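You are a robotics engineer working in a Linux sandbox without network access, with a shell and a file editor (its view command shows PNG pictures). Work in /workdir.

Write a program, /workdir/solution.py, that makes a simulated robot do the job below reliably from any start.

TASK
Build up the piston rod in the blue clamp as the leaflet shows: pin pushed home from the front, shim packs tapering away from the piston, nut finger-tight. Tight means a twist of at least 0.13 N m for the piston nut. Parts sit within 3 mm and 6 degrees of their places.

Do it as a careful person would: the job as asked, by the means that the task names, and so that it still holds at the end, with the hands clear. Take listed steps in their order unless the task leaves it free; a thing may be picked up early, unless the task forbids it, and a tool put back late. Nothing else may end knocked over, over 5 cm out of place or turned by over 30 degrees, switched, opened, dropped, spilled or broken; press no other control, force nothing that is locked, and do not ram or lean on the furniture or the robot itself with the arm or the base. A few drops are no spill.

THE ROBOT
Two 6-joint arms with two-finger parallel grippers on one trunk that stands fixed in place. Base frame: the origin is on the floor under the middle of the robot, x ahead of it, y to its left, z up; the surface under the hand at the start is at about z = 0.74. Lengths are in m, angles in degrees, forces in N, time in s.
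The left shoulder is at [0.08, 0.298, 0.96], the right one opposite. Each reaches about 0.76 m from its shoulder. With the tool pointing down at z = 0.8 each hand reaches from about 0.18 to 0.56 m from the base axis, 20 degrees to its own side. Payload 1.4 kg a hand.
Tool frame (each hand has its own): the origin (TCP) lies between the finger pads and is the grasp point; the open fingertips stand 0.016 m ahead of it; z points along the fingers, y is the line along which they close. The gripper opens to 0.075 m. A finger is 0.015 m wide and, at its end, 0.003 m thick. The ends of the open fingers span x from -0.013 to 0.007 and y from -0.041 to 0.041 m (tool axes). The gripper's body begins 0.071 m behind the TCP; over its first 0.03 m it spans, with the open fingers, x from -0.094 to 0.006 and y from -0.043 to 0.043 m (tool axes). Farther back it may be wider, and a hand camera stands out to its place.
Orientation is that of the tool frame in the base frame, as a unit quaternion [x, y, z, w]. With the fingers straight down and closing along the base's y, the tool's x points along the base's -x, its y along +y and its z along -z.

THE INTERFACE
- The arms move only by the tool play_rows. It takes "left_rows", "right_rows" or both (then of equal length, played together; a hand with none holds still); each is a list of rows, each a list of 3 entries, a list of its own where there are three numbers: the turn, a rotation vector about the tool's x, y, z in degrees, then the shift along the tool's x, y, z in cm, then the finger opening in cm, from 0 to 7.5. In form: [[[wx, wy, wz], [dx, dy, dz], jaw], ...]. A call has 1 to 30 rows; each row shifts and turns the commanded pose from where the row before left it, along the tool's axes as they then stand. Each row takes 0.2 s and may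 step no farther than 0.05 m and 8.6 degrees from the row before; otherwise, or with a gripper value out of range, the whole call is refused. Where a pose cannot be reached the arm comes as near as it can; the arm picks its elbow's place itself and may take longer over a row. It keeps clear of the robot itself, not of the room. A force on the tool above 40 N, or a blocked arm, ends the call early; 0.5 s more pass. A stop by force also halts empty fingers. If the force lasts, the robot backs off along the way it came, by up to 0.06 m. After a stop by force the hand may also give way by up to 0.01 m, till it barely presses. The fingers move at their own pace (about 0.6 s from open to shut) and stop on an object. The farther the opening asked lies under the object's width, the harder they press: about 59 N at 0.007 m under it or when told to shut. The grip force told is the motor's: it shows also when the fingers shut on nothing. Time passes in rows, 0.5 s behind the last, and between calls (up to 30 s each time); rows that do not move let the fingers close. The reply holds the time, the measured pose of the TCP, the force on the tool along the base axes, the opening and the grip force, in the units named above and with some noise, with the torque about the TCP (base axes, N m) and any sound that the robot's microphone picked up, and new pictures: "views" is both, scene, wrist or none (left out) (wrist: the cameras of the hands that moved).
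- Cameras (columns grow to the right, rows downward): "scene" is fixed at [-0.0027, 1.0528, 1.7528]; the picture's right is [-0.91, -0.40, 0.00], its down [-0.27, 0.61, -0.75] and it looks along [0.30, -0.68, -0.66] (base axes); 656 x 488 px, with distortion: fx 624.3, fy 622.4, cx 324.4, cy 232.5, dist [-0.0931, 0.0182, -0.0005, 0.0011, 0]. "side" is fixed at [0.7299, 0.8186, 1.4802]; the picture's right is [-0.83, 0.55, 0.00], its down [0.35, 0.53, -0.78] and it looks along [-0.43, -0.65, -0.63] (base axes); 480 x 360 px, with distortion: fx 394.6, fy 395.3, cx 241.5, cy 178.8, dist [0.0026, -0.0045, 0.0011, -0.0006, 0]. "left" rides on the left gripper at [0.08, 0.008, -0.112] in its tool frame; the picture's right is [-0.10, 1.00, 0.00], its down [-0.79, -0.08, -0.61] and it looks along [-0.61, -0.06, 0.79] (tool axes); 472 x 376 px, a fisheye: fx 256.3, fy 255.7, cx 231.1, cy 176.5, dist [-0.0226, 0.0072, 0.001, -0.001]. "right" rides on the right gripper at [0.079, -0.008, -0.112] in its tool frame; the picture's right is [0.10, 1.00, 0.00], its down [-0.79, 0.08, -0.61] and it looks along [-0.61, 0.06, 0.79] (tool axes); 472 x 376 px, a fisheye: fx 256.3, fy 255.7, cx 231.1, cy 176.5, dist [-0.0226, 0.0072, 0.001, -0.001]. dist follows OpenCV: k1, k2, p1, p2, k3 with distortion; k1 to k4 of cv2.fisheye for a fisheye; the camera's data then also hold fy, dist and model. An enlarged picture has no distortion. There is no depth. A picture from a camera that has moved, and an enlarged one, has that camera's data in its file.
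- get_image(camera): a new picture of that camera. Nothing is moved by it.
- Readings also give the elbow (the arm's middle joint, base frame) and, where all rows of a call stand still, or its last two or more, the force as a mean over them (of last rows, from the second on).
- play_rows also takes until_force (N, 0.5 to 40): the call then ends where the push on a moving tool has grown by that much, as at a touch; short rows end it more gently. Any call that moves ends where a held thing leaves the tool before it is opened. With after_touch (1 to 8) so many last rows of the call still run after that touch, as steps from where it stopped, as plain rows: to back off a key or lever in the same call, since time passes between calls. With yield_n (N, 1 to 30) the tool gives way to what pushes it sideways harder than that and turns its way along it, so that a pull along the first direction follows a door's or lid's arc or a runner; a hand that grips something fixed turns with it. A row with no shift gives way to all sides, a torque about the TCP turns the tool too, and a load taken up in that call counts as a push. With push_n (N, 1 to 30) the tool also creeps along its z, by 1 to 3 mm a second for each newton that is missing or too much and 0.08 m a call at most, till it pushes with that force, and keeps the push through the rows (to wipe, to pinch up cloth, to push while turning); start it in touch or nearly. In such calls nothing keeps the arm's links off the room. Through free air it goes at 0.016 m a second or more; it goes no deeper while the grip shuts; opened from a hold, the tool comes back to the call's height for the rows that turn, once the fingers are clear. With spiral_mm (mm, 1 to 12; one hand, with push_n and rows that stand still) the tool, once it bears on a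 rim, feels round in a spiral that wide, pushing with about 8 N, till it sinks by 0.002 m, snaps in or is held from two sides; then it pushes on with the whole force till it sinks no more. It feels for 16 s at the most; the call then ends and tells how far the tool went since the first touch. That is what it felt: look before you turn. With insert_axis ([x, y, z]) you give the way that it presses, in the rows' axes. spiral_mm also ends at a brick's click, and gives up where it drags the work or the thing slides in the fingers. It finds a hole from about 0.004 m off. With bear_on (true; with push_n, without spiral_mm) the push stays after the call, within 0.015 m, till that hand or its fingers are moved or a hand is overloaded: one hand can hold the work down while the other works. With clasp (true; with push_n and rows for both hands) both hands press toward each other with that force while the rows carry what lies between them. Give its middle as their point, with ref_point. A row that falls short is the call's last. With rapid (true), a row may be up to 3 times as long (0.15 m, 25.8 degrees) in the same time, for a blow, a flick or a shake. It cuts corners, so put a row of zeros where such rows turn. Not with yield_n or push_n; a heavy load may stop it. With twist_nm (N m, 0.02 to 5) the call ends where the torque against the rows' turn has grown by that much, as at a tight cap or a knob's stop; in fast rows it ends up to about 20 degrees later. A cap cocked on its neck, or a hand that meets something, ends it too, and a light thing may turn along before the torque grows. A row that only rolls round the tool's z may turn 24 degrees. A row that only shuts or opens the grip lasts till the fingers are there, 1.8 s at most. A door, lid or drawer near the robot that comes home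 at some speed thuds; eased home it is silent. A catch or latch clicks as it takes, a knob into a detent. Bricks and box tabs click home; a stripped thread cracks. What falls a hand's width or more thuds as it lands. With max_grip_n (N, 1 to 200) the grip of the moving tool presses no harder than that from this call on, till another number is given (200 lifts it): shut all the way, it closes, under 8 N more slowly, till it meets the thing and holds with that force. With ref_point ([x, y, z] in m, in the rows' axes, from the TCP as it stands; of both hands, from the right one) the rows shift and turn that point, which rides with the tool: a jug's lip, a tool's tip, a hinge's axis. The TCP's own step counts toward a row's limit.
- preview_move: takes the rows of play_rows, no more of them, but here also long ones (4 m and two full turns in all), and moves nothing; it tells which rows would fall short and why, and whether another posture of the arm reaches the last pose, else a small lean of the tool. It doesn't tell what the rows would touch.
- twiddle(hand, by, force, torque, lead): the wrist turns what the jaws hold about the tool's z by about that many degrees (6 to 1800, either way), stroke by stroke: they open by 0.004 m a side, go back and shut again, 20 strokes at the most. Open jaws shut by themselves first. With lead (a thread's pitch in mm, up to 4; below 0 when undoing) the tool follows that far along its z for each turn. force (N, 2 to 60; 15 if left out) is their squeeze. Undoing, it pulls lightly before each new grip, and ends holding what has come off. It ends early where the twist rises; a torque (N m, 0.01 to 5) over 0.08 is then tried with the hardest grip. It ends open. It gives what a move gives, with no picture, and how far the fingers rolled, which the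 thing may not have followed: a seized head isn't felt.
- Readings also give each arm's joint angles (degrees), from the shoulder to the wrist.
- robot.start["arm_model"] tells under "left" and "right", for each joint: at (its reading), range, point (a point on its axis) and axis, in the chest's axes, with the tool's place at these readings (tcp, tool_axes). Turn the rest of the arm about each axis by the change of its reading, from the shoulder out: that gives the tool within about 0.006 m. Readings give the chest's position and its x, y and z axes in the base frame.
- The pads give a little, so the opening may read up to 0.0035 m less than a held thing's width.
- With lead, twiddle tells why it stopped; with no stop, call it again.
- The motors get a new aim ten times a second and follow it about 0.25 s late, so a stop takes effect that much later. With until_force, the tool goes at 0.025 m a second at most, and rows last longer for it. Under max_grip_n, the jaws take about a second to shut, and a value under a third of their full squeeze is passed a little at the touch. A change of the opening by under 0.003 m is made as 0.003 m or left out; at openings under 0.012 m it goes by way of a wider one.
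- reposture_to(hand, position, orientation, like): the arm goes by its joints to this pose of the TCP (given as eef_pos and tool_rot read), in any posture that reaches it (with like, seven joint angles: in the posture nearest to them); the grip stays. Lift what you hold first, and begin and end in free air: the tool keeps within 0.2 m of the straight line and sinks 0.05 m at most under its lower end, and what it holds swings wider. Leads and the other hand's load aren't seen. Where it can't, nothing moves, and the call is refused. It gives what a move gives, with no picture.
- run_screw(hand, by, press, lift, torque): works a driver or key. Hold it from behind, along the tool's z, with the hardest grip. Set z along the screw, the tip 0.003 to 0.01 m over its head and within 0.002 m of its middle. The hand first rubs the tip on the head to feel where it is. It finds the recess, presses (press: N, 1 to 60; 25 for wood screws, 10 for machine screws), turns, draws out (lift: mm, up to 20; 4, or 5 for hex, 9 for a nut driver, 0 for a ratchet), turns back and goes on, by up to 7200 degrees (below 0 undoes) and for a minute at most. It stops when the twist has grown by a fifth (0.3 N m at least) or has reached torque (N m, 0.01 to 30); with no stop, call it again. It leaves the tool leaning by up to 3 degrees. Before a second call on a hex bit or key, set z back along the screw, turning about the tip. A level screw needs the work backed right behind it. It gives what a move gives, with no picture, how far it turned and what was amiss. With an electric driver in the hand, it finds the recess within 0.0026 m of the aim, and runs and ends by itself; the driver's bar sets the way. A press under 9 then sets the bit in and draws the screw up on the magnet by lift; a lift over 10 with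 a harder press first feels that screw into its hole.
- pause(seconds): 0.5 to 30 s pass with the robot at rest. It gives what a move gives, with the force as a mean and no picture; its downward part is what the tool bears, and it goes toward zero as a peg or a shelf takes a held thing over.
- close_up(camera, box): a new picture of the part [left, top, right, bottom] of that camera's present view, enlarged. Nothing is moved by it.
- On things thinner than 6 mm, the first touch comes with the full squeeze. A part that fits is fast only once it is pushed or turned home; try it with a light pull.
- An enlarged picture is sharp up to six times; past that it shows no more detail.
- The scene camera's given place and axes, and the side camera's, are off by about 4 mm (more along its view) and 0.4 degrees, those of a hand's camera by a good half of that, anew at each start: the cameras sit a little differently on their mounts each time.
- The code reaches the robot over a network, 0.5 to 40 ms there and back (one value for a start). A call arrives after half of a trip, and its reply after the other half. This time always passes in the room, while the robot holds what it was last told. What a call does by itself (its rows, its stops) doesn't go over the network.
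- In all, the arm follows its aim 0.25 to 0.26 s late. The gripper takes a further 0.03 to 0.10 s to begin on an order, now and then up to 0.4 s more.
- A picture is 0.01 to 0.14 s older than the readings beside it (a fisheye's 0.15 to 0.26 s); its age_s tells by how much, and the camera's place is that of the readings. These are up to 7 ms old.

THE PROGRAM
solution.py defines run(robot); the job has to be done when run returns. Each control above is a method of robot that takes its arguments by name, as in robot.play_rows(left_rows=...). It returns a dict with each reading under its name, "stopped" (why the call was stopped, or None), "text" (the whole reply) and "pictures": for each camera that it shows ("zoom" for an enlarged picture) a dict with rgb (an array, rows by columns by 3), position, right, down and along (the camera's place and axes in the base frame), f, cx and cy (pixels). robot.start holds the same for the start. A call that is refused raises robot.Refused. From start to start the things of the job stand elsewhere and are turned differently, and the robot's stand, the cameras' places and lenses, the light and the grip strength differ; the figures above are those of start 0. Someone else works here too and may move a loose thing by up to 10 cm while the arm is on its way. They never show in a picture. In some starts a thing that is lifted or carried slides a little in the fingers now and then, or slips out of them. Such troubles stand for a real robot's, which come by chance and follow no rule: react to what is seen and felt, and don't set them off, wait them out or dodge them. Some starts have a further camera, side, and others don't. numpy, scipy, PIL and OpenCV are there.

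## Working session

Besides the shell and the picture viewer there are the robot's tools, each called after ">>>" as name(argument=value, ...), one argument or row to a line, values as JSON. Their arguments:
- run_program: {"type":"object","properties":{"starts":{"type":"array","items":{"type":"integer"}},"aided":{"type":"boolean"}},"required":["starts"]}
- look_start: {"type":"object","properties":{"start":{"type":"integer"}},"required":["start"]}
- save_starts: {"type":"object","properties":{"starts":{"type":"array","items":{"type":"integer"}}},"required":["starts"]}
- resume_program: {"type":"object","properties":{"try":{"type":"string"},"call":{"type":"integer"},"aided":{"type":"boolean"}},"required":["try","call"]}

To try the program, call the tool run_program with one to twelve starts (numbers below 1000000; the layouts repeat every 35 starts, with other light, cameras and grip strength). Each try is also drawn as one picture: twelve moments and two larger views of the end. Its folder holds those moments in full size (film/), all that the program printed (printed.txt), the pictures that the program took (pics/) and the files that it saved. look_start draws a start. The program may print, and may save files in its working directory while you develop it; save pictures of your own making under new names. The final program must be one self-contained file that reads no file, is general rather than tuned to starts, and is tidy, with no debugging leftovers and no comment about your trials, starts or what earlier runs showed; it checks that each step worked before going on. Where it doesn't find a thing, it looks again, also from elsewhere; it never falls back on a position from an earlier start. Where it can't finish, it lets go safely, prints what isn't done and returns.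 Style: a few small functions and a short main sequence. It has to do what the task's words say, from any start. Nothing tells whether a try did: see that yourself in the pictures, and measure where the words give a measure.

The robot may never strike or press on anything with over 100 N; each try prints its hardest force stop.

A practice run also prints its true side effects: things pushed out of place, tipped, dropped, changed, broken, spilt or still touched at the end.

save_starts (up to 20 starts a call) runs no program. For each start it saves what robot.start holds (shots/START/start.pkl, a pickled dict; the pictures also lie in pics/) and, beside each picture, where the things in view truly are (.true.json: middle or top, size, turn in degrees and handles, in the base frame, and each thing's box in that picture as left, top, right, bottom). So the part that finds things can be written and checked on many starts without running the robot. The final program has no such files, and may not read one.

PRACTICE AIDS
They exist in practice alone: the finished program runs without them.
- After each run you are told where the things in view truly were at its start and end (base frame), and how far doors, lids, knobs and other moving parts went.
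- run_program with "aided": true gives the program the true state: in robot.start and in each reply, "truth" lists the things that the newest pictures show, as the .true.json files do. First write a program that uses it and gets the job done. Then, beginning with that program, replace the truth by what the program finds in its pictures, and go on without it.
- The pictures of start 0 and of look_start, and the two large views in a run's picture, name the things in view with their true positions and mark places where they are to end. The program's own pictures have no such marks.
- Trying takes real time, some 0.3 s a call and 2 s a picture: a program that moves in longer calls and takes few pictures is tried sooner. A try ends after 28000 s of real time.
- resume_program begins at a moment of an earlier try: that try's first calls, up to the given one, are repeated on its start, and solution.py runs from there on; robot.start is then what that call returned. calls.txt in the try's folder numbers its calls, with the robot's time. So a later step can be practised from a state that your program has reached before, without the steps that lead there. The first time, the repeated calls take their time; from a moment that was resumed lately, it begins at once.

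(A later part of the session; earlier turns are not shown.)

```bash
cd /workdir/dev; cat src/c_shapes.py src/d_arm.py
```

```text
# ------------------------------------------------------------------ shapes

BLOCK, POCKET = np.array([0.022, 0.028, 0.060]), np.array([0.0105, 0.0125])
PIN_HEIGHT = 0.046


def clamp_shape(eye):
    """The clamp, from the middle of its foot; the pin goes in along x."""
    edges = [circle(level(bolt, 0.011), 0.00745, 16) for bolt in oblong(0.039, 0.059)]
    edges += [prism(oblong(0.05, 0.07), 0, 0.0095, eye), prism(oblong(*BLOCK[:2] - 2e-4), 0.01, BLOCK[2], eye),
              polygon(oblong(*POCKET), BLOCK[2], 6), circle([-BLOCK[0], 0, PIN_HEIGHT], 0.0049, 12, (EY, UP))]
    return unhidden(np.vstack(edges), eye, BLOCK * [-1, -1, 0], BLOCK)


def see_clamp(view, guess):
    """The clamp's pose in an enlarged picture, or None."""
    middle, area = blob(is_blue(view.rgb))
    if area < 500:
        return None
    guess = guess + (view.on_plane(middle, TABLE + 0.04) - guess(UP * 0.04))
    toward, pivot = unit(guess.p - view.pose.p), Pose(UP * 0.04)
    tries = [guess @ pivot @ Pose(guess.R.T @ toward * far, turn(guess.R.T @ toward * roll)) @ pivot.inv
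             for far in np.linspace(-0.036, 0.036, 7) for roll in (-5, -2.5, 0, 2.5, 5)]
    pose = search(view, clamp_shape, tries, 0.006)
    for reach in (9, 4):
        pose, share = fit(view, clamp_shape, pose, [5] * 3 + [0.02] * 3, reach)
    return pose if share > 0.55 else None


def fingers_shape(width):
    """The outline of both fingertips in the tool's frame."""
    tip = [[-0.0187, 0, -0.001], [-0.003, 0, 0.016], [0.007, 0, 0.016], [0.007, 0.0025, 0.016], [0.007, 0.008, -0.005]]
    ends = [(np.array(tip) + EY * width / 2) * [1, side, 1] for side in (1, -1)]
    outline = np.vstack([line(a, b, 8) for end in ends for a, b in zip(end, end[1:])])
    return lambda eye: outline


SEAT, SHOULDER, TIP, POCKET_DEPTH = 0.035, 0.159, 0.203, 0.026
EYE, KNOB, PIN_LENGTH = np.array([0.010, 0.012, 0.028]), 0.030, 0.048
PIN = [piece[:, [2, 0, 1]] for piece in (puck(22, -30, 0, 2.2), turned((9.5, 0), (9.5, 44.8), (5.3, 48)))]


def eye_shape(eye):
    """The rod's lower end, from the middle of its foot; the cross hole lies along x."""
    neck = silhouette([puck(20.2, 28, 33.8, 0.3), turned((14, 34), (14, 70))], eye, 0.0025)
    hole = circle([np.sign(eye[0]) * EYE[0], 0, 0.012], 0.0053, 12, (EY, UP))
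    block = unhidden(prism(oblong(*EYE[:2]), 0, EYE[2], eye), eye, EYE * [-1, -1, 0], EYE)
    block = unhidden(block, eye, [-0.0085, -0.0085, 0], [0.0085, 0.0085, SEAT + 0.01])
    return np.vstack([block, hole, neck[(neck[:, 2] < 0.055) & (neck[:, 2] > 0.029)]])


def stand_shape(eye):
    """The rod's lower end in the socket of its stand."""
    rod, socket = eye_shape(eye), np.array([0.0150, 0.0164, 0.0171])
    return np.vstack([unhidden(rod, eye, socket * [-1, -1, -1], socket), prism(oblong(*socket[:2]), -0.0017, socket[2], eye)])


def tip_shape(covered):
    """The rod's upper end, from its tip, as far as it stands out of what is built up."""
    pieces = [turned((14, -100), (14, -44.8), (12.4, -44)), turned((10, -44), (10, -14)),
              turned((9.7, -14), (9.7, -1), (7.8, 0))]

    def shape(eye):
        outline = silhouette(pieces, eye, 0.001)
        return outline[outline[:, 2] > max(covered + 0.004, 0.145) - TIP]
    return shape


def pin_shape(eye):
    """The pin, from the front of its knob; it points along x."""
    return np.vstack([silhouette(PIN, eye), circle(EX * -KNOB, 0.0088, 24, (EY, UP))])


# -------------------------------------------------------------------- arms

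OPEN, GRASP = 0.075, np.array([0.002, 0, 0.0105])


def hand_at(point, heading, lean):
    """The hand's pose with the middle of its pads at a point."""
    R = attitude(heading, lean)
    return Pose(point - R @ GRASP, R)


def lattice(low, high, step=0.011):
    axes = [np.linspace(a, b, int(np.ceil((b - a) / step)) + 1) for a, b in zip(low, high)]
    return np.stack(np.meshgrid(*axes), -1).reshape(-1, 3)


FINGER = np.vstack([lattice([back, 0, z], [0.007, thick, z]) for z, back, thick in [
    (0.016, -0.004, 0.003), (0.006, -0.013, 0.006), (-0.005, -0.023, 0.009), (-0.018, -0.035, 0.012),
    (-0.032, -0.048, 0.016), (-0.045, -0.072, 0.02), (-0.057, -0.094, 0.023), (-0.069, -0.094, 0.023)]])
BODY = np.vstack([lattice([-0.094, -0.043, -0.09], [0.006, 0.043, -0.071]),
                  lattice([-0.074, -0.03, -0.15], [-0.014, 0.03, -0.1], 0.015),
                  lattice([-0.005, -0.02, -0.133], [0.098, 0.02, -0.112], 0.015)])


class Solid:
    """An upright block with rounded corners that stands on the table."""

    def __init__(self, pose, top, radius=0.0, half=(0, 0)):
        self.pose, self.top, self.radius, self.half = pose, top, radius, np.array(half)

    def distance(self, points):
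        aside = norm(np.maximum(abs(self.pose.inv(points)[:, :2]) - self.half, 0), axis=1) - self.radius
        return np.maximum(aside, points[:, 2] - self.top)


TRUNK = [Solid(Pose(), 0.855, half=(0.162, 0.55))] + [Solid(Pose([0.06, y, 0]), 0.99, 0.09) for y in (-0.3, 0.3)]
TOP = Solid(Pose([0.7, 0, 0]), TABLE, half=(0.6, 1.0))
HEADROOM = Solid(Pose([0.7, 0, 0]), 0.976, half=(0.4, 1.0))
UNKNOWN = Solid(Pose([0.6, 0, 0]), 0.95, half=(0.4, 1.0))


def reachable(q, spare=0):
    return bool((q > LOW + spare).all() and (q < HIGH - spare).all())


def between(a, b, step):
    return list(np.linspace(a, b, int(np.ceil(abs(b - a).max() / step)) + 1)[1:])


class Arm:
    """One arm. Poses are true ones: the readings, corrected by the joint offsets found in calibration."""

    def __init__(self, robot, name, side):
        self.robot, self.name, self.side, self.jaw = robot, name, side, OPEN
        self.root = self.nominal = np.array([0.06, 0.3 * side, 0.96])
        self.offsets, self.skew, self.part, self.held = np.zeros(6), Pose(), None, None
        self.note(robot.start)
        self.aim = self.read
        self.lens = robot.start["pictures"].get(name) or robot.get_image(camera=name)["pictures"][name]
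        self.mount = self.read.inv @ camera_pose(self.lens)

    def note(self, reply):
        self.width, self.force, self.torque = (np.array(reply[self.name + key]) for key in ("_grip_width", "_contact_force", "_torque"))
        self.read = Pose(reply[self.name + "_eef_pos"], Rotation.from_quat(reply[self.name + "_tool_rot"]).as_matrix())
        if self.part and (self.width < 0.5 * self.part.width or "left the tool" in (reply.get("stopped") or "")):
            self.part, self.aim = None, self.read
            raise Trouble("it slipped out of the fingers")
        return reply

    @property
    def load(self):
        """The corners of the part that is held, in the tool's frame."""
        return self.held(np.vstack(self.part.pieces)[::3]) if self.part else np.zeros((0, 3))

    @property
    def joints(self):
        return joints_for(self.nominal, self.read) + self.offsets

    @property
    def tool(self):
        return self.pose_at(self.joints)

    def pose_at(self, q):
        return chain(self.root, q)[0]

    def posture(self, tool):
        return joints_for(self.root, tool)

    def as_read(self, tool):
        return chain(self.nominal, self.posture(tool) - self.offsets)[0]

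    def clearance(self, q, solids, jaw=None, load=None):
        """How near the arm and its load come to a solid or the robot's trunk, or the hand's body to the table."""
        tool, links = chain(self.root, q)
        finger = FINGER + EY * (jaw or max(self.jaw, self.width)) / 2
        hand = tool(np.vstack([BODY, finger, finger * [1, -1, 1], self.load if load is None else load]))
        limbs = np.vstack([np.linspace(links[1], links[2], 12), np.linspace(links[2], links[3], 4)])
        points, girth = np.vstack([hand, limbs]), np.r_[np.zeros(len(hand)), [0.04] * 11, [0.058] * 5]
        gaps = [solid.distance(points) - girth for solid in solids] + [solid.distance(hand) + 0.006 for solid in TRUNK]
        return np.concatenate(gaps + [hand[:len(BODY), 2] - TABLE]).min()

    def play(self, poses, **options):
        """Commands these poses, one a row. Tells why it was stopped, if it was."""
        for first in range(0, len(poses), 30):
            batch = poses[first:first + 30]
            steps = [a.inv @ b for a, b in zip([self.aim] + batch, batch)]
            rows = [[turn_of(step.R).round(5).tolist(), (step.p * 100).round(5).tolist(), self.jaw * 100] for step in steps]
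            stopped = self.note(self.robot.play_rows(**{self.name + "_rows": rows}, **options))["stopped"]
            self.aim = self.read if stopped or norm(batch[-1].p - self.read.p) > 0.04 else batch[-1]
            if stopped:
                return stopped

    def follow(self, path):
        """Goes through a list of postures."""
        poses, last = [], joints_for(self.nominal, self.aim)
        for q in np.clip(np.array(path) - self.offsets, LOW, HIGH):
            fine = [chain(self.nominal, a)[0] for a in np.linspace(last, q, 9)]
            steps = [a.inv @ b for a, b in zip(fine, fine[1:])]
            count = 8 * max(max(norm(step.p) / 0.046, norm(turn_of(step.R)) / 7.5) for step in steps)
            poses += [chain(self.nominal, a)[0] for a in np.linspace(last, q, int(count) + 2)[1:]]
            last = q
        return self.play(poses)

    def shift(self, way, spin=np.zeros(3), pace=0.01, **options):
        """Moves the command along a straight line."""
        shares = np.linspace(0, 1, int(max(norm(way) / pace, norm(spin) / 5)) + 2)[1:]
        return self.play([Pose(self.aim.p + way * s, turn(spin * s) @ self.aim.R) for s in shares], **options)

    def move(self, goal, **options):
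        """Goes straight to a pose, keeping the lead that the command has over the soft joints."""
        goal = self.as_read(goal)
        spin = turn_of(goal.R @ self.read.R.T)
        return self.shift(goal.p - self.read.p, spin * (norm(spin) > 0.6), **options)

    def settle(self, goal, within=0.0004):
        """Repeats a move until friction leaves the hand near enough."""
        for _ in range(8):
            if self.move(goal) or norm((self.tool.p - goal.p) * [1, 1, 0.5]) < within:
                return

    def glide(self, way, step):
        """Goes along a line in steps, each of which makes up for the error of the last."""
        start = self.tool
        for _ in range(int(norm(way) / step) + 8):
            done = (self.tool.p - start.p) @ unit(way)
            if done > norm(way) - 0.002 or self.move(start + unit(way) * min(done + step, norm(way))):
                return

    def slide(self, way, lead):
        """Pushes along a line, giving way to its sides, till the command has run ahead by lead,
        and eases off again. Gives what is left of the way."""
        start, axis, asked, done = self.tool.p, unit(way), 0, 0
        while done < norm(way) - 0.0012 and asked - done < lead:
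            step = 0.005 if done < 0.011 else 0.013
            more = min(norm(way) - done + 0.001, step)
            stopped = self.shift(axis * more, pace=step / 1.9)
            asked, done = asked + more, (self.tool.p - start) @ axis
            if stopped:
                return norm(way) - done
        if asked - done > 0.004:
            self.shift(axis * (done - asked + 0.002))
        return norm(way) - done

    def swing(self, centre, lean, heading, step=20, **options):
        """Sets the jaws, then turns to a heading about the upright through centre, by step degrees a row."""
        start = bearing(self.tool.R[:, 2])
        headings = np.linspace(start, heading, int(abs(heading - start) / (step + 0.5)) + 2)[1:]
        return self.play([self.aim] + [self.as_read(hand_at(centre, h, lean)) for h in headings], rapid=True, **options)

    def grip(self, jaw, force=200):
        self.jaw = jaw
        self.play([self.aim] * 3, max_grip_n=force)

    def release(self, jaw):
        self.part = None
        self.grip(jaw)

    def lifted(self, q, height, radius):
        """The posture raised to a height and drawn in to a radius, as far as the arm allows."""
        tool = self.pose_at(q)
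        out = level(tool.p - self.root, 0)
        for r in np.arange(min(radius, norm(out)), 0.15, -0.02):
            raised = self.posture(tool + unit(out) * (r - norm(out)) + UP * max(0, height - tool.p[2]))
            if reachable(raised):
                return raised
        return q

    def route(self, goal, solids):
        """A short way to a posture that keeps clear of the solids."""
        start = self.joints
        ways = [[start, self.lifted(start, height, radius), self.lifted(goal, height, radius), goal]
                for height in (0, 0.83, 0.88, 0.95, 1.03, 1.08, 1.14) for radius in (1, 0.4, 0.3)]
        ways.sort(key=lambda way: sum(abs(b - a).max() for a, b in zip(way, way[1:])))
        ends = [(q, self.clearance(q, solids) - 0.004) for q in (start, goal)]
        for margin in (0.03, 0.015):
            for way in ways:
                if all(self.clearance(q, solids) > min([margin] + [least + 0.001 * abs(q - end).max() for end, least in ends])
                       for a, b in zip(way, way[1:]) for q in between(a, b, 2.0)):
                    return [b for a, b in zip(way, way[1:]) if abs(b - a).max() > 0.01] or [goal]
        raise Trouble("no clear way for the %s arm" % self.name)

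    def travel(self, goal, solids):
        if self.follow(self.route(self.posture(goal), solids + [TOP])):
            raise Trouble("the %s arm met something on its way" % self.name)

    def park(self, solids):
        home = Pose([0.22, 0.42 * self.side, 1.03], attitude(30 * self.side, 20))
        if norm(self.tool.p - home.p) > 0.04:
            self.travel(home, solids)

    def look(self, point, half, behind=False):
        """An enlarged picture of what lies within half (m) of a point, which may be behind the hand and its load."""
        self.note(self.robot.pause(seconds=0.5))
        camera, size = self.tool @ self.skew @ self.mount, np.array(self.lens["rgb"].shape[1::-1])
        reach = np.clip(self.lens["f"] * half / norm(point - camera.p), 30, 180)
        middle = np.clip(View(self.lens, camera).project(point), reach, size - reach)
        box = [int(v) for v in np.r_[middle - reach, middle + reach]]
        view = View(self.robot.close_up(camera=self.name, box=box)["pictures"]["zoom"], camera)
        finger = FINGER[FINGER[:, 2] > -0.05] + EY * self.width / 2
        for corners in (finger, finger * [1, -1, 1], self.load) if behind else ():
            view.hide(self.tool(corners))
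        return view


# ------------------------------------------------------------- calibration

def find_fingertips(arm):
    """Corrects the hand camera's place by where it sees the fingertips."""
    view, shape = arm.look(arm.tool(UP * 0.016), 0.055), fingers_shape(arm.width)
    pose = search(view, shape, [arm.tool], 0.007)
    for reach in (5, 2):
        pose, share = fit(view, shape, pose, [0.05] * 3 + [0.002] * 3, reach, arm.tool)
    if share > 0.65:
        arm.mount = arm.mount + -arm.tool.inv(pose.p)
    return share > 0.65


def viewpoints(arm, target, banks=(0,)):
    """The postures high over everything from which the target is in plain view, steepest first."""
    ray, outward = unit(np.array([-0.28, 0, 0.96])), bearing(target - arm.root)
    for lean, aside, bank, height in itertools.product(range(-15, 46, 10), (0, 20, -20, 45, -45, 70, -70), banks, (1.13, 1.08)):
        R = attitude(outward + aside, lean, bank)
        tool = Pose(target + R @ ray * (height - target[2]) / (R @ ray)[2] - R @ arm.mount.p, R)
        q = arm.posture(tool)
        if reachable(q, 4) and tool.p[0] > 0.2 and tool.p[1] * arm.side > -0.1 and arm.clearance(q, [HEADROOM], OPEN) > 0.02:
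            yield q


def varied(postures, count):
    """Some postures that are as unlike as can be."""
    chosen = postures[:1]
    while len(chosen) < min(count, len(postures)):
        chosen.append(max(postures, key=lambda q: min(norm((q - c) * [2, 2, 1.5, 1, 1, 0.6]) for c in chosen)))
    return chosen


def calibrate(arms, sightings, clamp):
    """Finds the arms' joint offsets and roots at which all sightings of the clamp agree. Gives the clamp's pose."""
    doubt = np.tile([0.7, 1, 1, 4, 4, 4, 7, 7, 2, 0.3, 0.3, 0.3], 2)

    def unpack(x):
        for arm, errors in zip(arms, x[:24].reshape(2, 12)):
            arm.offsets, arm.root, arm.skew = errors[:6], arm.nominal + errors[6:9] / 1000, Pose(R=turn(errors[9:]))
        return Pose(level(x[24:] / 1000, TABLE), turn(UP * x[26]))

    def misfit(x):
        home, errors = unpack(x).inv, [x[:24] / doubt]
        for arm, q, seen in sightings:
            error = home @ arm.pose_at(q + arm.offsets) @ arm.skew @ arm.mount @ seen
            errors.append(np.r_[1000 * error(UP * 0.03) - UP * 30, 4 * turn_of(error.R)])
        return np.concatenate(errors)

    return unpack(least_squares(misfit, np.r_[np.zeros(24), clamp.p[:2] * 1000, 0], loss="soft_l1").x)


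def rough_clamp(pictures):
    """Where the largest blue thing stands."""
    grid = lattice([0.25, -0.2, 0.785], [0.7, 0.25, 0.785], 0.003)
    grid = grid.reshape(-1, len(np.unique(grid[:, 0])), 3)
    votes = sum(cv2.blur(is_blue(View(picture).colours(grid)).astype(np.float32), (17, 19)) for picture in pictures.values())
    return Pose(level(grid[np.unravel_index(votes.argmax(), votes.shape)], TABLE))


def measure_arms(arms, clamp):
    """Lets each arm view the clamp from all round, and calibrates by that. Gives the clamp's pose."""
    sightings = []
    for arm in arms:
        fingers_seen, count = False, len(sightings)
        for q in varied([q for q in viewpoints(arm, clamp(UP * 0.03), (0, 15, -15)) if abs(q[5]) < 70], 8):
            arm.travel(arm.pose_at(q), [UNKNOWN])
            fingers_seen = fingers_seen or find_fingertips(arm)
            view = arm.look(clamp(UP * 0.03), 0.115)
            seen = see_clamp(view, clamp)
            if seen:
                sightings.append((arm, arm.joints - arm.offsets, view.pose.inv @ seen))
                clamp = calibrate(arms, sightings, clamp)
        arm.park([UNKNOWN])
        #~ log('cal',arm.name,fingers_seen,len(sightings)-count,clamp.p,arm.offsets.round(1))
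        if len(sightings) < count + 3:
            raise Trouble("the clamp was not found")
    #~ log('cal worst',np.max([abs(np.r_[e(UP*.03)*1000-UP*30,turn_of(e.R)]) for e in [clamp.inv@arm.pose_at(q+arm.offsets)@arm.skew@arm.mount@seen for arm,q,seen in sightings]],0).round(1))
    return clamp
```

```bash
cd /workdir/dev; cat src/e_parts.py src/f_find.py src/g_bench.py
```

```text
# ------------------------------------------------------------------- parts

PEG, SOFT = TABLE + 0.022, 8


class Part:
    """A thing to be fitted. Sizes are given in mm; pose is where it was last seen. It goes along way,
    by depth from its first touch, to its home, which is reckoned from the rod's tip or from the clamp."""

    keyed, ringed, on_rod, spins, all_spins = False, True, True, (0,), (0,)
    leans, way, sunk, lying = (45, 40, 50, 35, 53, 30, 56, 25, 20), -UP, 0.006, TABLE

    def __init__(self, name, diameter, height, bore, colour, rest=TABLE, squeeze=25, pieces=None, rims=None):
        self.name, self.colour, self.rest, self.squeeze = name, colour, rest, squeeze
        self.pose, self.astray = None, False
        self.radius, self.width, self.height = diameter / 2000, diameter / 1000, height / 1000
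        self.pieces = pieces or [puck(diameter, 0, height)]
        self.rims = rims or [(diameter, height - 0.6), (diameter - 1.2, height), (bore, height)]
        self.face = np.array([d for d, z in self.rims if z > height - 0.3]) / 2000
        self.crown, self.middle = UP * self.height, UP * self.height / 2

    def shape(self, eye):
        return np.vstack([silhouette(self.pieces, eye), near_arcs(self.rims, eye)])

    def resting(self, eye):
        return self.shape(eye)

    def fitted(self, eye):
        return self.shape(eye)

    def squeezed(self, width):
        """Its shape between the fingers."""
        squash = np.tile([1, min(1, (width + 0.0006) / self.width) if self.squeeze <= SOFT else 1, 1], 2)
        return lambda eye: self.shape(eye / squash[:3]) * squash

    def off_colour(self, view, pose):
        return unlikeness(view.colours(pose(circle(self.crown, self.face.mean())[:, :3])).mean(0), self.colour)

    @property
    def raised(self):
        return self.pose.p[2] > TABLE + 0.016

    @property
    def hold(self):
        """The point that is taken between the pads."""
        return UP * (0.003 if self.raised else np.interp(self.height, [0.004, 0.009, 0.014, 0.022], [0.0072, 0.0095, 0.0095, 0.0125]))

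    def stages(self, tool):
        """The stretches of its way, each from an edge on which it may catch, as far as the hand can go along."""
        c, s = -tool.R[2, 2], -tool.R[2, 0]
        room = min((0.0815 - 0.005 * s) / c, 0.096 * s + 0.0815 * c - 0.004) - 0.009 + self.hold[2]
        end = min(self.depth - max(0.0115 - self.hold[2], 0.003), room)
        return [(0, 0.008), (TIP - SHOULDER, end)] if end > TIP - SHOULDER else [(0, end)]

    def headings(self, outward):
        return outward + np.arange(-110, 111, 10)

    def solids(self):
        return [Solid(self.pose, self.pose.p[2] + self.height, self.radius)]

    def stand(self):
        """What it is kept on."""
        return [Solid(self.pose, PEG + 0.005, 0.01), Solid(self.pose, TABLE + 0.008, 0.056)] if self.raised else []


class Spring(Part):
    spins = all_spins = range(0, 360, 30)
    turns = np.linspace(-2.35, 2.35, 140)
    path = np.c_[9.76 * np.cos(2 * np.pi * turns), 9.76 * np.sin(2 * np.pi * turns),
                 np.interp(turns, [-2.35, -1.47, 1.47, 2.35], [1.3, 2.85, 27.15, 28.7])] / 1000

    def shape(self, eye):
        return wire(self.path, 0.00174, eye)


class Nut(Part):
    keyed, spins, all_spins = True, range(-20, 31, 10), range(0, 60, 10)
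    home, depth, seat = Pose(UP * -0.005), 0.005, Pose(UP * -0.012)

    def __init__(self):
        super().__init__("nut", 19.6, 9, (), (160, 140, 72), pieces=[puck(19.6, 0, 9, 0.9, 6)], rims=[(17, 9), (10, 9)])
        self.width = 0.017

    def shape(self, eye):
        corners = circle(np.zeros(3), 0.001, 6)[:, :2]
        flanks = prism(9.8 * corners, 0.00085, 0.00815, eye, 9)
        flanks = flanks[(flanks[:, 2] < 0.008) | (flanks[:, :2] @ eye[:2] > 0)]
        return np.vstack([flanks, polygon(8.83 * corners, 0.009, 8), polygon(6.08 * corners, 0.009, 5)])

    def headings(self, outward):
        return bearing(self.pose.R[:, 0]) + np.arange(-270, 271, 60)

    def stages(self, tool):
        return [(0, self.depth)]


class Rod(Part):
    keyed, on_rod, spins, leans, hold, sunk = True, False, (-6, -3, 0, 3, 6), (57, 55, 60), UP * 0.066, 0.02
    home, depth = Pose(UP * (BLOCK[2] - POCKET_DEPTH)), POCKET_DEPTH
    shape, resting = staticmethod(eye_shape), staticmethod(stand_shape)

    def __init__(self):
        pieces = [turned(*[(18, z) for z in range(0, 205, 12)], sides=6)]
        super().__init__("rod", 14, 204, 0, None, TABLE + 0.01, squeeze=200, pieces=pieces)
        self.middle = UP * 0.025

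    def fitted(self, eye):
        outline = eye_shape(eye)
        return outline[outline[:, 2] > POCKET_DEPTH + 0.001]

    def off_colour(self, view, pose):
        return 0

    def stages(self, tool):
        return [(0, self.depth + 0.001)]

    def headings(self, outward):
        return bearing(self.pose.R[:, 0]) + np.arange(-180, 180, 10)

    def solids(self):
        return [Solid(self.pose, self.pose.p[2] + TIP, 0.007)]


class Pin(Part):
    keyed, ringed, on_rod, spins, all_spins = True, False, False, (-6, -3, 0, 3, 6), range(-90, 91, 8)
    leans, way, lying, hold = (38, 42, 46), EX, TABLE + 0.011, np.array([-0.023, 0, 0.003])
    home, depth, socket = Pose([-BLOCK[0], 0, PIN_HEIGHT]), PIN_LENGTH, Pose([0.009, 0.1, -0.022])
    shape = staticmethod(pin_shape)

    def __init__(self):
        super().__init__("pin", 22, 22, 0, (175, 55, 55), TABLE + 0.032, squeeze=200, pieces=PIN, rims=[(1, 22), (16, 22)])
        self.crown, self.middle = np.array([-0.015, 0, 0.009]), EX * 0.005

    def fitted(self, eye):
        outline = pin_shape(eye)
        return outline[outline[:, 0] < 0]

    def headings(self, outward):
        return [bearing(self.pose.R[:, 0])]

    def stages(self, tool):
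        return [(0, self.depth + 0.001)]

    def solids(self):
        return [Solid(self.pose @ Pose(EX * 0.009), self.pose.p[2] + 0.011, half=(0.04, 0.012))]

    def stand(self):
        return [Solid(self.pose @ Pose([0.009, 0.05, 0]), TABLE + 0.011, half=(0.05, 0.1)),
                Solid(self.pose @ self.socket, TABLE + 0.028, half=(0.015, 0.017)),
                Solid(self.pose @ Pose(EX * 0.005), TABLE + 0.026, half=(0.022, 0.012))] if self.raised else []


def shims(name, diameter, colour):
    return Part(name, diameter, 2, (), colour, PEG, pieces=[puck(diameter, 0, 1.75, 0)], rims=[(diameter, 1.75), (9.9, 1.75)])


def rings():
    """What goes on the rod, in the leaflet's order."""
    black, blue, silver = (46, 49, 54), (50, 82, 175), (175, 185, 202)
    return [Part("bump washer", 38, 3, 15.9, black, PEG),
            Part("bump rubber", 36, 30, (), (205, 178, 118), squeeze=SOFT,
                 rims=[(36, 11.4), (31.3, 12), (23, 30), (15.8, 30)],
                 pieces=[puck(36, 0, 11.9), turned((31.3, 12), (24.1, 29.4), (22.9, 30))]),
            Part("end cover", 46, 12, 15.9, (178, 64, 64), pieces=[turned((41.8, 0), (43, 0.6), (46, 11.4), (44.8, 12))]),
            Part("seal head", 40, 22, (), silver, rims=[(28.6, 22), (38.8, 22), (40, 11.45), (40.7, 8.1)],
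                 pieces=[puck(40, 0, 22), puck(40.7, 8.1, 11.4, 0.1)]),
            Part("rod seal", 26, 9, 16.5, (90, 125, 116), squeeze=SOFT),
            Part("seal keeper", 32, 3, 15.9, (182, 110, 67), PEG),
            Spring("spring", 23, 30, 16, (70, 95, 155), squeeze=15),
            Part("spring collar", 28, 9, 15.9, (222, 225, 230)),
            Part("stop plate", 30, 4, 11.3, (160, 146, 86), PEG),
            shims("small blue shims", 23, blue),
            shims("large blue shims", 35, blue),
            Part("piston", 40, 14, (), (90, 94, 102), rims=[(11.5, 14), (38.8, 14), (40.3, 3.1), (40.3, 11.1)]),
            shims("large silver shims", 35, silver),
            shims("medium silver shims", 28, silver),
            shims("small silver shims", 21, silver),
            Part("nut washer", 19, 4, 11, black, PEG)]


def stacked(parts):
    """Gives the rings their homes. The seal sits in a recess, and the stop plate on the rod's shoulder."""
    top = SEAT
    for part in parts:
        top = {"rod seal": top - 0.004, "stop plate": SHOULDER}.get(part.name, top)
        part.home, part.depth, top = Pose(UP * (top - TIP)), TIP - top, top + part.height
    return parts


# ----------------------------------------------------------------- finding

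TILE, CELL = 0.16, 0.0012


def likely_spots(view, part, rest):
    """The spots in a view that look like the top of a part that lies at the height rest, with their likelihoods."""
    z = rest + part.crown[2]
    points = lattice(level(view.target - TILE, z), level(view.target + TILE, z), CELL)
    points = points.reshape(int(np.sqrt(len(points))), -1, 3)
    pixels = view.project(points)
    soft, seen = sample(view.soft, pixels), cv2.erode(sample(view.clear, pixels), np.ones((15, 15)))
    slant, (y, x) = slants(soft, 0.6), np.mgrid[-21:22, -21:22] * CELL + 1e-9
    r = np.hypot(x, y)
    rims = sum(np.exp(-((r - radius) / CELL) ** 2) for radius in part.face)
    face = abs(r - part.face.mean()) < np.ptp(part.face) * 0.4
    edges = sum(cv2.filter2D(slant[..., k], -1, rims * way / r ** 2 / rims.sum())
                for k, way in enumerate((x * x - y * y, 2 * x * y))) if part.ringed else 0.7
    score = edges - 0.12 * unlikeness(cv2.filter2D(soft ** 2 - 4, -1, face / face.sum()), part.colour) - 9.0 * (seen == 0)
    peaks = (score == cv2.dilate(score, np.ones((21, 21)))) & (score > 0.25)
    return [(likelihood, level(spot, rest), view) for likelihood, spot in zip(score[peaks], points[peaks])]


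def sightings_of(views, part, rest, known):
    """Tries a part's outline at the likeliest spots outside the known solids. Gives rows of score, part and pose."""
    tried, doubt = [], 0.002 + 0.5 * norm(part.crown[:2])
    spots = sorted((spot for view in views for spot in likely_spots(view, part, rest)), key=lambda row: -row[0])
    for likelihood, spot, view in spots:
        if (len(tried) < 9 and sum(norm(spot - other) < 0.03 for other in tried) < 2
                and all(solid.distance(level(spot, TABLE)[None]) > 0.005 for solid in known)):
            tried.append(spot)
            pose, share = locate(view, part.resting, Pose(spot), [0.7, 0.7, 8, doubt, doubt, 0.003], part.all_spins)
            yield share + 0.5 * likelihood - 0.1 * part.off_colour(view, pose), part, pose


def find_parts(views, kinds, known):
    """The poses of those parts that the views show; kinds are pairs of a part and a height at which it may lie."""
    sightings = sorted((row for kind in kinds for row in sightings_of(views, *kind, known)), key=lambda row: -row[0])
    pegged = [pose.p for _, part, pose in sightings if part.ringed and pose.p[2] > TABLE + 0.016][:12]
    parts, places, best = list(dict(kinds)), [], {}
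    for score, part, pose in sightings:
        if part.ringed and pose.p[2] > TABLE + 0.016 and len(pegged) > 6:
            score -= 0.3 * (norm(pose.p - np.median(pegged, 0)) > 0.2)
        place = next((k for k, p in enumerate(places) if norm((pose.p - p)[:2]) < 0.025), len(places))
        places += [pose.p] * (place == len(places))
        best.setdefault((parts.index(part), place), (score, pose))
        #~ DEBUG.append((part.name,score,pose))
    gains = np.zeros((len(parts), len(places)))
    for cell, (score, _) in best.items():
        gains[cell] = max(score - 0.75, 0)
    return {parts[i]: best[i, k][1] for i, k in zip(*linear_sum_assignment(-gains)) if gains[i, k] > 0}


# ------------------------------------------------------------------- bench

class Bench:
    """What is known of the table: the clamp, the loose parts and what is built up."""

    def __init__(self, robot):
        self.arms = [Arm(robot, "left", 1), Arm(robot, "right", -1)]
        self.rod, self.pin, self.nut = Rod(), Pin(), Nut()
        self.loose = [self.rod, self.pin, *stacked(rings()), self.nut]
        self.clamp, self.stands, self.stack, self.marks = rough_clamp(robot.start["pictures"]), {}, [], {}

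    @property
    def plate(self):
        return Solid(self.clamp, TABLE + 0.017, half=(0.05, 0.07))

    def surroundings(self, but=None):
        """The solids beside the work. The leaflet behind it counts as a wall."""
        wall = max([self.clamp.p[0] + 0.18] + [part.pose.p[0] + 0.035 for part in self.loose[:1] if part.pose])
        parts = [solid for part in self.loose if part.pose and part is not but for solid in part.solids()]
        return [self.plate, Solid(Pose([wall + 1, 0, 0]), 1.05, half=(1, 1))] + sum(self.stands.values(), parts)

    def solids(self, but=None):
        return self.surroundings(but) + self.stack + [Solid(self.clamp, TABLE + BLOCK[2], half=BLOCK[:2])]

    def travel(self, arm, goal):
        for other in self.arms:
            if other is not arm:
                other.park(self.solids())
        arm.travel(goal, self.solids(arm.part))

    def park(self):
        for arm in self.arms:
            arm.park(self.solids())

    def tiles(self, shift):
        """Pictures from above of all the table."""
        for arm, rows in zip(self.arms, ((0.52, 0.3, 0.08), (-0.1, -0.32))):
            arm.jaw = OPEN
            for target in [np.array([x, y, TABLE]) + shift for k, y in enumerate(rows) for x in (0.31, 0.5, 0.68)[::(-1) ** k]]:
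                for q in itertools.islice(viewpoints(arm, target), 1):
                    arm.travel(arm.pose_at(q), [UNKNOWN] + self.stack[:1])
                    #~ TAG[0]='tile'
                    view = arm.look(target, TILE, True)
                    view.hide(self.clamp(turned((46, 60), (40, 237), sides=8)) if self.stack else [])
                    view.target = target
                    yield view
            arm.park([UNKNOWN] + self.stack[:1])

    def survey(self):
        """Finds the loose parts, looking again from elsewhere while some are missing."""
        self.park()
        views, sought = [], [part for part in self.loose if part is not self.rod]
        for shift in ([0, 0, 0], [-0.07, 0.09, 0]):
            views += self.tiles(shift)
            kinds = [(part, rest) for part in sought for rest in {part.rest, part.lying if part.astray else part.rest}]
            found = find_parts(views, kinds, [self.plate])
            #~ log('survey',now(),'missing',[p.name for p in sought if p not in found],{p.name:(P.p.round(3).tolist()) for p,P in found.items() if not p.pose or norm(p.pose.p-P.p)>.008})
            for part in sought:
                part.astray = part not in found
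            if len(found) == len(sought):
                break
        if any(part.pose and part.raised and norm(part.pose.p - pose.p) > 0.015 for part, pose in found.items()):
            self.stands = {}
        for part in sought:
            part.pose = found.get(part)
            self.stands[part] = part.stand() if part.pose else []
        if self.rod in self.loose:
            self.rod.pose = self.pin.pose and self.pin.pose @ self.pin.socket

    def mark(self, arm, part):
        """Where this arm last found what a part's home is reckoned from."""
        return self.marks.get((arm, part.on_rod), self.clamp @ self.rod.home @ Pose(UP * TIP) if part.on_rod else self.clamp)

    def landmark(self, arm, part, doubt):
        """The same, as the arm's camera sees it now."""
        guess = self.mark(arm, part)
        point, half, shape = ((UP * -0.026, 0.032, tip_shape(TIP - max(part.depth, 0.012))) if part.on_rod
                              else ([-0.011, 0, 0.045], 0.06, clamp_shape))
        #~ TAG[0]=part.name.replace(' ','')+'_mark'
        view = arm.look(guess(point), half, True)
        pose, share = locate(view, shape, guess, [0.7, 0.7, 1, doubt, doubt, 0.002])
        #~ log(' mark',fmt(guess.inv@pose),round(share,2))
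        if share < 0.45:
            return guess
        self.marks[arm, part.on_rod] = Pose(pose.p, self.clamp.R)
        return pose

    def note_fitted(self, part):
        home, top = self.clamp @ self.rod.home, TABLE + self.rod.home.p[2] + TIP
        self.stack.append(Solid(home, top, 0.007) if part is self.rod else
                          Solid(home @ Pose(EX * -0.037), TABLE + 0.057, half=(0.015, 0.011)) if part is self.pin else
                          Solid(home, top - part.depth + part.height, part.radius))
        self.loose.remove(part)
```

```bash
cd /workdir/dev; cat src/h_take.py src/i_fit.py src/j_nut.py src/k_main.py
```

```text
# ------------------------------------------------------------------ taking

SIGHT = np.linspace([0.08, 0, -0.112], GRASP, 16)[1:-3]


def opening(part):
    return min(OPEN, 2 * part.radius + 0.018)


def merit(arm, tools, solids, jaw):
    """How well the hand can stand in all these poses: the room it has, less for a twisted wrist."""
    postures = [arm.posture(tool) for tool in tools]
    if not all(reachable(q, 2.5) for q in postures):
        return -1
    room = min(arm.clearance(q, solids, jaw, SIGHT) for q in postures)
    return min(room, 0.02) + 0.02 - 1.5e-4 * abs(postures[0][4:]).max() if room > 0.005 else -1


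def plan(bench, part):
    """The arm, and its poses for taking a part and for holding it at the start of its way in."""
    best, solids, around, source = (0, None), bench.solids(part), bench.surroundings(part), part.pose(part.hold)
    for (rank, lean), arm in itertools.product(enumerate(part.leans), bench.arms):
        if best[0] > 0.08 - 0.003 * rank:
            break

        def rated(point, headings, offsets, solids):
            tools = [hand_at(point, heading, lean) for heading in headings]
            return [(merit(arm, [tool + way for way in offsets], solids, opening(part)), tool) for tool in tools]

        headings = np.array(part.headings(bearing(source - arm.root)))
        takes = rated(source, headings, [UP * 0, UP * 0.04], solids)
        if max(take[0] for take in takes) < 0:
            continue
        goal = bench.mark(arm, part) @ part.home + part.way * -part.depth
        target, stops = goal(part.hold), [part.way * -0.02, part.way * min(part.depth, 0.09)]
        if part.on_rod:
            pairs = itertools.product(takes, rated(target, bearing(target - arm.root) + np.arange(-60, 61, 15), stops, around))
        else:
            pairs = zip(takes, rated(target, headings + bearing(goal.R[:, 0]) - bearing(part.pose.R[:, 0]), stops, around))
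        for (a, take), (b, put) in pairs:
            if a + b - 0.003 * rank > best[0]:
                best = a + b - 0.003 * rank, (arm, take, put)
    if not best[1]:
        raise Trouble("it lies out of reach")
    return best[1]


def sight(arm, part, doubt):
    """Looks whether a part lies where it is thought to, and notes its exact pose."""
    #~ TAG[0]=part.name.replace(' ','')+'_sight'
    view = arm.look(part.pose(part.middle), max(part.radius, 0.02) + 3 * doubt + 0.003)
    pose, share = locate(view, part.resting, part.pose, [0.7, 0.7, 8, doubt, doubt, min(doubt, 0.003)], part.spins)
    #~ log(' sight',fmt(part.pose.inv@pose),round(share,2),'col %.1f'%part.off_colour(view,pose))
    if share > 0.5:
        part.pose = pose
    return share > 0.5


def take(bench, arm, part, tool):
    """Takes a part and lifts it, with the hand leaning and heading as in tool."""
    def over_part():
        R = turn(UP * (bearing(part.pose.R[:, 0]) - yaw) * part.keyed) @ tool.R
        return Pose(part.pose(part.hold) - R @ GRASP, R)

    if len(part.spins) == 1:
        part.pose = Pose(part.pose.p, turn(UP * bearing(tool.R[:, 2])))
    yaw, arm.jaw = bearing(part.pose.R[:, 0]), opening(part)
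    back = UP * 0.04 if part.height < 0.1 else level(tool.R[:, 2], 0) * -0.035
    bench.travel(arm, tool + back)
    if not sight(arm, part, 0.006):
        raise Trouble("it is no longer where it was")
    arm.settle(over_part() + back / 3, 0.002)
    arm.settle(over_part(), 0.001)
    sight(arm, part, 0.0012)
    arm.settle(over_part(), 0.0007)
    arm.grip(0, part.squeeze)
    #~ show(arm,' grip',over_part())
    if not 0.75 * part.width < arm.width < part.width + 0.003:
        arm.grip(opening(part))
        arm.move(arm.tool + back)
        raise Trouble("the grip missed it")
    held = arm.tool.inv @ part.pose
    arm.part, arm.held, part.astray = part, held + EY * -held(part.hold)[1], True
    arm.glide(UP * part.sunk, 0.005)
    arm.shift(UP * 0.03)


def look_in_hand(arm):
    """Notes how the part sits in the hand now, since it may have slid."""
    part, held = arm.part, arm.held

    def beside_pads(eye):
        outline = part.squeezed(arm.width)(eye)
        x, y, z = (held(outline[:, :3]) - GRASP).T
        return outline[(abs(y) < arm.width / 2 - 0.0002) | (np.hypot(x, z) > 0.025)]

    #~ TAG[0]=part.name.replace(' ','')+'_hand'
    view = arm.look((arm.tool @ held)(part.middle), max(part.radius, 0.015) + 0.008)
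    pose, share = locate(view, beside_pads, arm.tool @ held, [1.5, 1.5, 3, 0.0012, 0.0012, 0.0012])
    if share < 0.75:
        wide = locate(view, beside_pads, arm.tool @ held, [3, 3, 3, 0.004, 0.004, 0.004], range(-20, 21, 5), held.R[1])
        #~ log(' narrow',fmt(held.inv@arm.tool.inv@pose),round(share,2),'wide',fmt(held.inv@arm.tool.inv@wide[0]),round(wide[1],2))
        pose, share = wide if wide[1] > share + 0.12 else (pose, share)
    #~ log(' in hand',fmt(held.inv@arm.tool.inv@pose),round(share,2))
    if share > 0.4:
        arm.held = arm.tool.inv @ pose


def let_go(bench):
    """Puts whatever is held back where it was taken from."""
    for arm in bench.arms:
        part = arm.part
        if part:
            tool = part.pose @ arm.held.inv
            bench.travel(arm, tool + UP * 0.04)
            enter(arm, tool + UP * part.sunk, UP * -part.sunk)
            arm.release(opening(part))
            arm.shift(level(arm.tool.R[:, 2], 0) * -0.04 + UP * 0.03)


# ----------------------------------------------------------------- fitting

def enter(arm, mouth, way):
    """Moves what is held along a way that begins at an edge, feeling about if it catches there.
    mouth is the hand's pose at that edge. Gives the one that worked, or None."""
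    axis, aside = unit(way), mouth.R[:, 1]
    for a, b in [(0, 0), (1, 0), (-1, 0), (2, 0), (-2, 0), (0, 1), (0, -1)]:
        spot = mouth + 0.0012 * (a * np.cross(axis, aside) + b * aside)
        arm.settle(spot + axis * -0.0035, 0.0005)
        #~ show(arm,' hover',spot)
        left = arm.slide(axis * ((spot.p + way - arm.tool.p) @ axis), 0.006 + 0.006 * abs(axis[0]))
        #~ show(arm,' slid %d %d left %.1f'%(a,b,left*1e3),spot)
        if left < 0.0028:
            return spot
    return None


def line_up(bench, arm, doubt):
    """Looks at the part in the hand and at where it goes. Gives the hand's pose for their first touch."""
    part = arm.part
    look_in_hand(arm)
    goal = bench.landmark(arm, part, doubt) @ part.home @ Pose(part.way * -part.depth)
    if part.on_rod:
        goal = Pose(goal.p, turn(UP * bearing((arm.tool @ arm.held).R[:, 0])))
    return goal @ arm.held.inv


def insert(bench, arm):
    """Brings the part in the hand as far along its way as the hand can go."""
    part = arm.part
    way = bench.clamp.R @ part.way
    for _ in range(3):
        arm.settle(line_up(bench, arm, 0.004) + way * -0.009, 0.001)
        first = mouth = line_up(bench, arm, 0.002)
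        for start, end in part.stages(mouth):
            mouth = mouth and enter(arm, mouth + way * start, way * (end - start))
        if mouth:
            return
        arm.glide(way * ((first.p - arm.tool.p) @ way - 0.015), 0.01)
    raise Trouble("it caught on its way in")


def shortfall(bench, arm, part):
    """How far a part is seen to stand short of its home; infinite if it is not seen there."""
    home = (bench.mark(arm, part) if part.on_rod else bench.landmark(arm, part, 0.003)) @ part.home
    spread = [1, 1, 3, 0.002, 0.002, 0.002] if part.on_rod else [0.5] * 3 + list(0.0004 + 0.003 * abs(part.way))
    #~ TAG[0]=part.name.replace(' ','')+'_seat'
    view = arm.look(home(part.middle - 0.02 * EX * part.way), 0.032, True)
    pose, share = locate(view, part.fitted, home, spread, part.spins)
    #~ log(' seat',fmt(home.inv@pose),round(share,2))
    return -home.inv(pose.p) @ part.way if share > 0.38 else np.inf


def inspect(bench, part):
    """The same from a better place, and the arm that looked."""
    point = (bench.mark(None, part) @ part.home)(part.middle)
    for lean, arm, aside in itertools.product((45, 35, 55), sorted(bench.arms, key=lambda arm: norm(point - arm.root)), (0, 25, -25)):
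        heading, arm.jaw = bearing(point - arm.root) + aside, OPEN
        tool = hand_at(point + turn(UP * heading) @ [-0.07, 0, 0.05], heading, lean)
        if merit(arm, [tool], bench.solids(), OPEN) > 0:
            bench.travel(arm, tool)
            return shortfall(bench, arm, part), arm
    return np.inf, None


def fit_part(bench, part):
    """Takes a part to its place and lets go. Tells whether it is seen to sit there."""
    if not part.pose:
        raise Trouble("it was not found")
    arm, tool, put = plan(bench, part)
    #~ log(' plan',arm.name,arm.posture(tool).round(),arm.posture(put).round())
    take(bench, arm, part, tool)
    bench.travel(arm, put + part.way * -0.015)
    insert(bench, arm)
    arm.release(opening(part))
    gap = shortfall(bench, arm, part)
    arm.shift(level(arm.tool.R[:, 2], 0) * -0.085 + UP * 0.02 * (not part.on_rod), pace=0.02)
    return abs(gap) < 0.004


def install(bench, part):
    """Fits a part; where that fails, looks for it anew and starts over."""
    for attempt in range(4):
        #~ log('==',part.name,attempt,now())
        try:
            if attempt:
                bench.survey()
            if fit_part(bench, part):
                return bench.note_fitted(part)
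            why = "it does not sit right"
        except Trouble as trouble:
            why = trouble
            #~ log('TROUBLE',trouble,now())
            let_go(bench)
        if part.pose and part.astray and abs(inspect(bench, part)[0]) < 0.005:
            return bench.note_fitted(part)
    raise Trouble("%s: %s" % (part.name, why))


def push_pin_home(bench):
    """Checks the pin, and pushes on its knob with shut fingers while it stands out."""
    for _ in range(3):
        gap, arm = inspect(bench, bench.pin)
        #~ log('pin gap %.1f'%(gap*1e3),now())
        if gap < 0.0015:
            return
        if arm:
            home = bench.mark(arm, bench.pin) @ bench.pin.home
            tool, arm.jaw = hand_at(home([-KNOB - 0.022, 0, 0.002]), bearing(home.R[:, 0]), 45), 0
            bench.travel(arm, tool + UP * 0.02)
            arm.settle(tool, 0.001)
            arm.slide(home.R[:, 0] * 0.018, 0.014)
            arm.shift(home.R @ [-0.04, 0, 0.02])
    raise Trouble("the pin is not home")


# --------------------------------------------------------------------- nut

PITCH, TIGHT, WIDE, SNUG = 0.00125, 0.27, 0.036, 0.014


class Spanner:
    """Turns the nut on the rod by strokes of a leaning hand about the rod's axis."""

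    def __init__(self, bench):
        self.bench, self.nut = bench, bench.nut
        for self.sweep, spare, self.lean, self.arm, aside in itertools.product(
                (120, 60), (10, 6, 3), (45, 50, 55, 60), bench.arms, (0, -4, 4)):
            tip = bench.mark(self.arm, self.nut).p
            self.middle = bearing(tip - self.arm.root) + aside
            if all(reachable(self.arm.posture(hand_at(tip, self.middle + self.sweep * side, self.lean)), spare)
                   for side in (-0.5, 0, 0.5)):
                return
        raise Trouble("the nut is out of reach")

    def approach(self, first):
        """Looks at the nut and sets the open fingers at its flats, heading at first or up to 60 degrees on.
        Gives the point between them and how far the nut stands above its seat."""
        arm, nut = self.arm, self.nut
        seat, arm.jaw = self.bench.mark(arm, nut) @ nut.seat, WIDE
        self.bench.travel(arm, hand_at(seat(UP * 0.038), first - 30, self.lean))
        #~ TAG[0]='nut_on'
        view = arm.look(seat(UP * 0.008), 0.026, True)
        pose, share = locate(view, nut.shape, seat + UP * 0.003, [1, 1, 8, 0.003, 0.003, 0.003], nut.all_spins)
        #~ log(' nut',fmt(seat.inv@pose),round(share,2),now())
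        if share < 0.45:
            raise Trouble("the nut is not seen on the rod")
        centre, heading = pose.p + UP * 0.0102, first - (first - bearing(pose.R[:, 0]) - 30) % 60
        arm.settle(hand_at(centre + UP * 0.012, heading, self.lean), 0.003)
        arm.settle(hand_at(centre, heading, self.lean), 0.0008)
        return centre, pose.p[2] - seat.p[2]

    def run_down(self):
        """Spins the nut on with a light grip till it resists."""
        arm, first, last = self.arm, self.middle + self.sweep / 2, self.middle - self.sweep / 2
        centre, height = self.approach(first)
        trim, lowest = arm.aim.p - arm.read.p, centre[2] - max(height, 0)
        for _ in range(int(2500 / self.sweep)):
            centre[2] = max(centre[2] - PITCH * self.sweep / 360, lowest)
            arm.jaw = SNUG
            stopped = arm.swing(centre + trim, self.lean, last, 15, twist_nm=0.12)
            #~ show(arm,' stroke %s %.2f'%(stopped and stopped[:60],self.twist()),hand_at(centre,last,self.lean))
            if stopped or arm.width > self.nut.width + 0.0006:
                break
            arm.jaw = WIDE
            arm.swing(centre + trim, self.lean, first)
            miss = centre - arm.tool(GRASP)
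            #~ show(arm,' back',hand_at(centre,first,self.lean))
            trim += 0.6 * miss
            if norm(miss) > 0.0025:
                arm.settle(hand_at(centre, first, self.lean), 0.0012)
        self.let_go()

    def twist(self):
        arm = self.arm
        return (arm.torque - np.cross(arm.tool.R @ GRASP, arm.force))[2]

    def tighten(self):
        """Turns the nut in small steps with a hard grip. Tells whether it is tight on its seat."""
        arm, twist = self.arm, 0
        centre, height = self.approach(self.middle + 45)
        arm.grip(0)
        trim, heading = arm.aim.p - arm.read.p, bearing(arm.tool.R[:, 2])
        end = max(heading - 50, self.middle - 50)
        while heading > end and twist < TIGHT and abs(arm.width - self.nut.width) < 0.0018:
            heading -= 4 if twist < 0.1 else 2
            arm.swing(centre + trim, self.lean, heading)
            twist = self.twist()
            #~ log('  tight h %.1f lag %.1f'%(heading,bearing(arm.tool.R[:,2])-heading),'twist %.2f'%twist,arm.torque[2],arm.force,arm.width)
        self.let_go()
        return twist >= TIGHT and height < 0.004

    def let_go(self):
        self.arm.grip(WIDE)
        self.arm.shift(UP * 0.028)


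def screw_nut_down(bench):
    spanner = Spanner(bench)
    #~ log('spanner',spanner.arm.name,spanner.sweep,spanner.lean,now())
    for _ in range(4):
        spanner.run_down()
        if spanner.tighten():
            return
    raise Trouble("the nut is not tight")


# -------------------------------------------------------------------- main

def build(bench):
    bench.arms[1].park([UNKNOWN])
    bench.clamp = measure_arms(bench.arms, bench.clamp)
    bench.survey()
    for part in list(bench.loose):
        #~ if skip(bench,part):continue
        install(bench, part)
        if part is bench.pin:
            push_pin_home(bench)
        #~ stash(bench,part.name.replace(' ',''))
    screw_nut_down(bench)
    push_pin_home(bench)


def run(robot):
    #~ robot=Spy(robot)
    bench = Bench(robot)
    for step in (build, let_go, Bench.park):
        try:
            step(bench)
        except (Trouble, robot.Refused) as trouble:
            print("Not done:", trouble, "| still loose:", ", ".join(part.name for part in bench.loose) or "nothing")
    #~ log('END',now())
```

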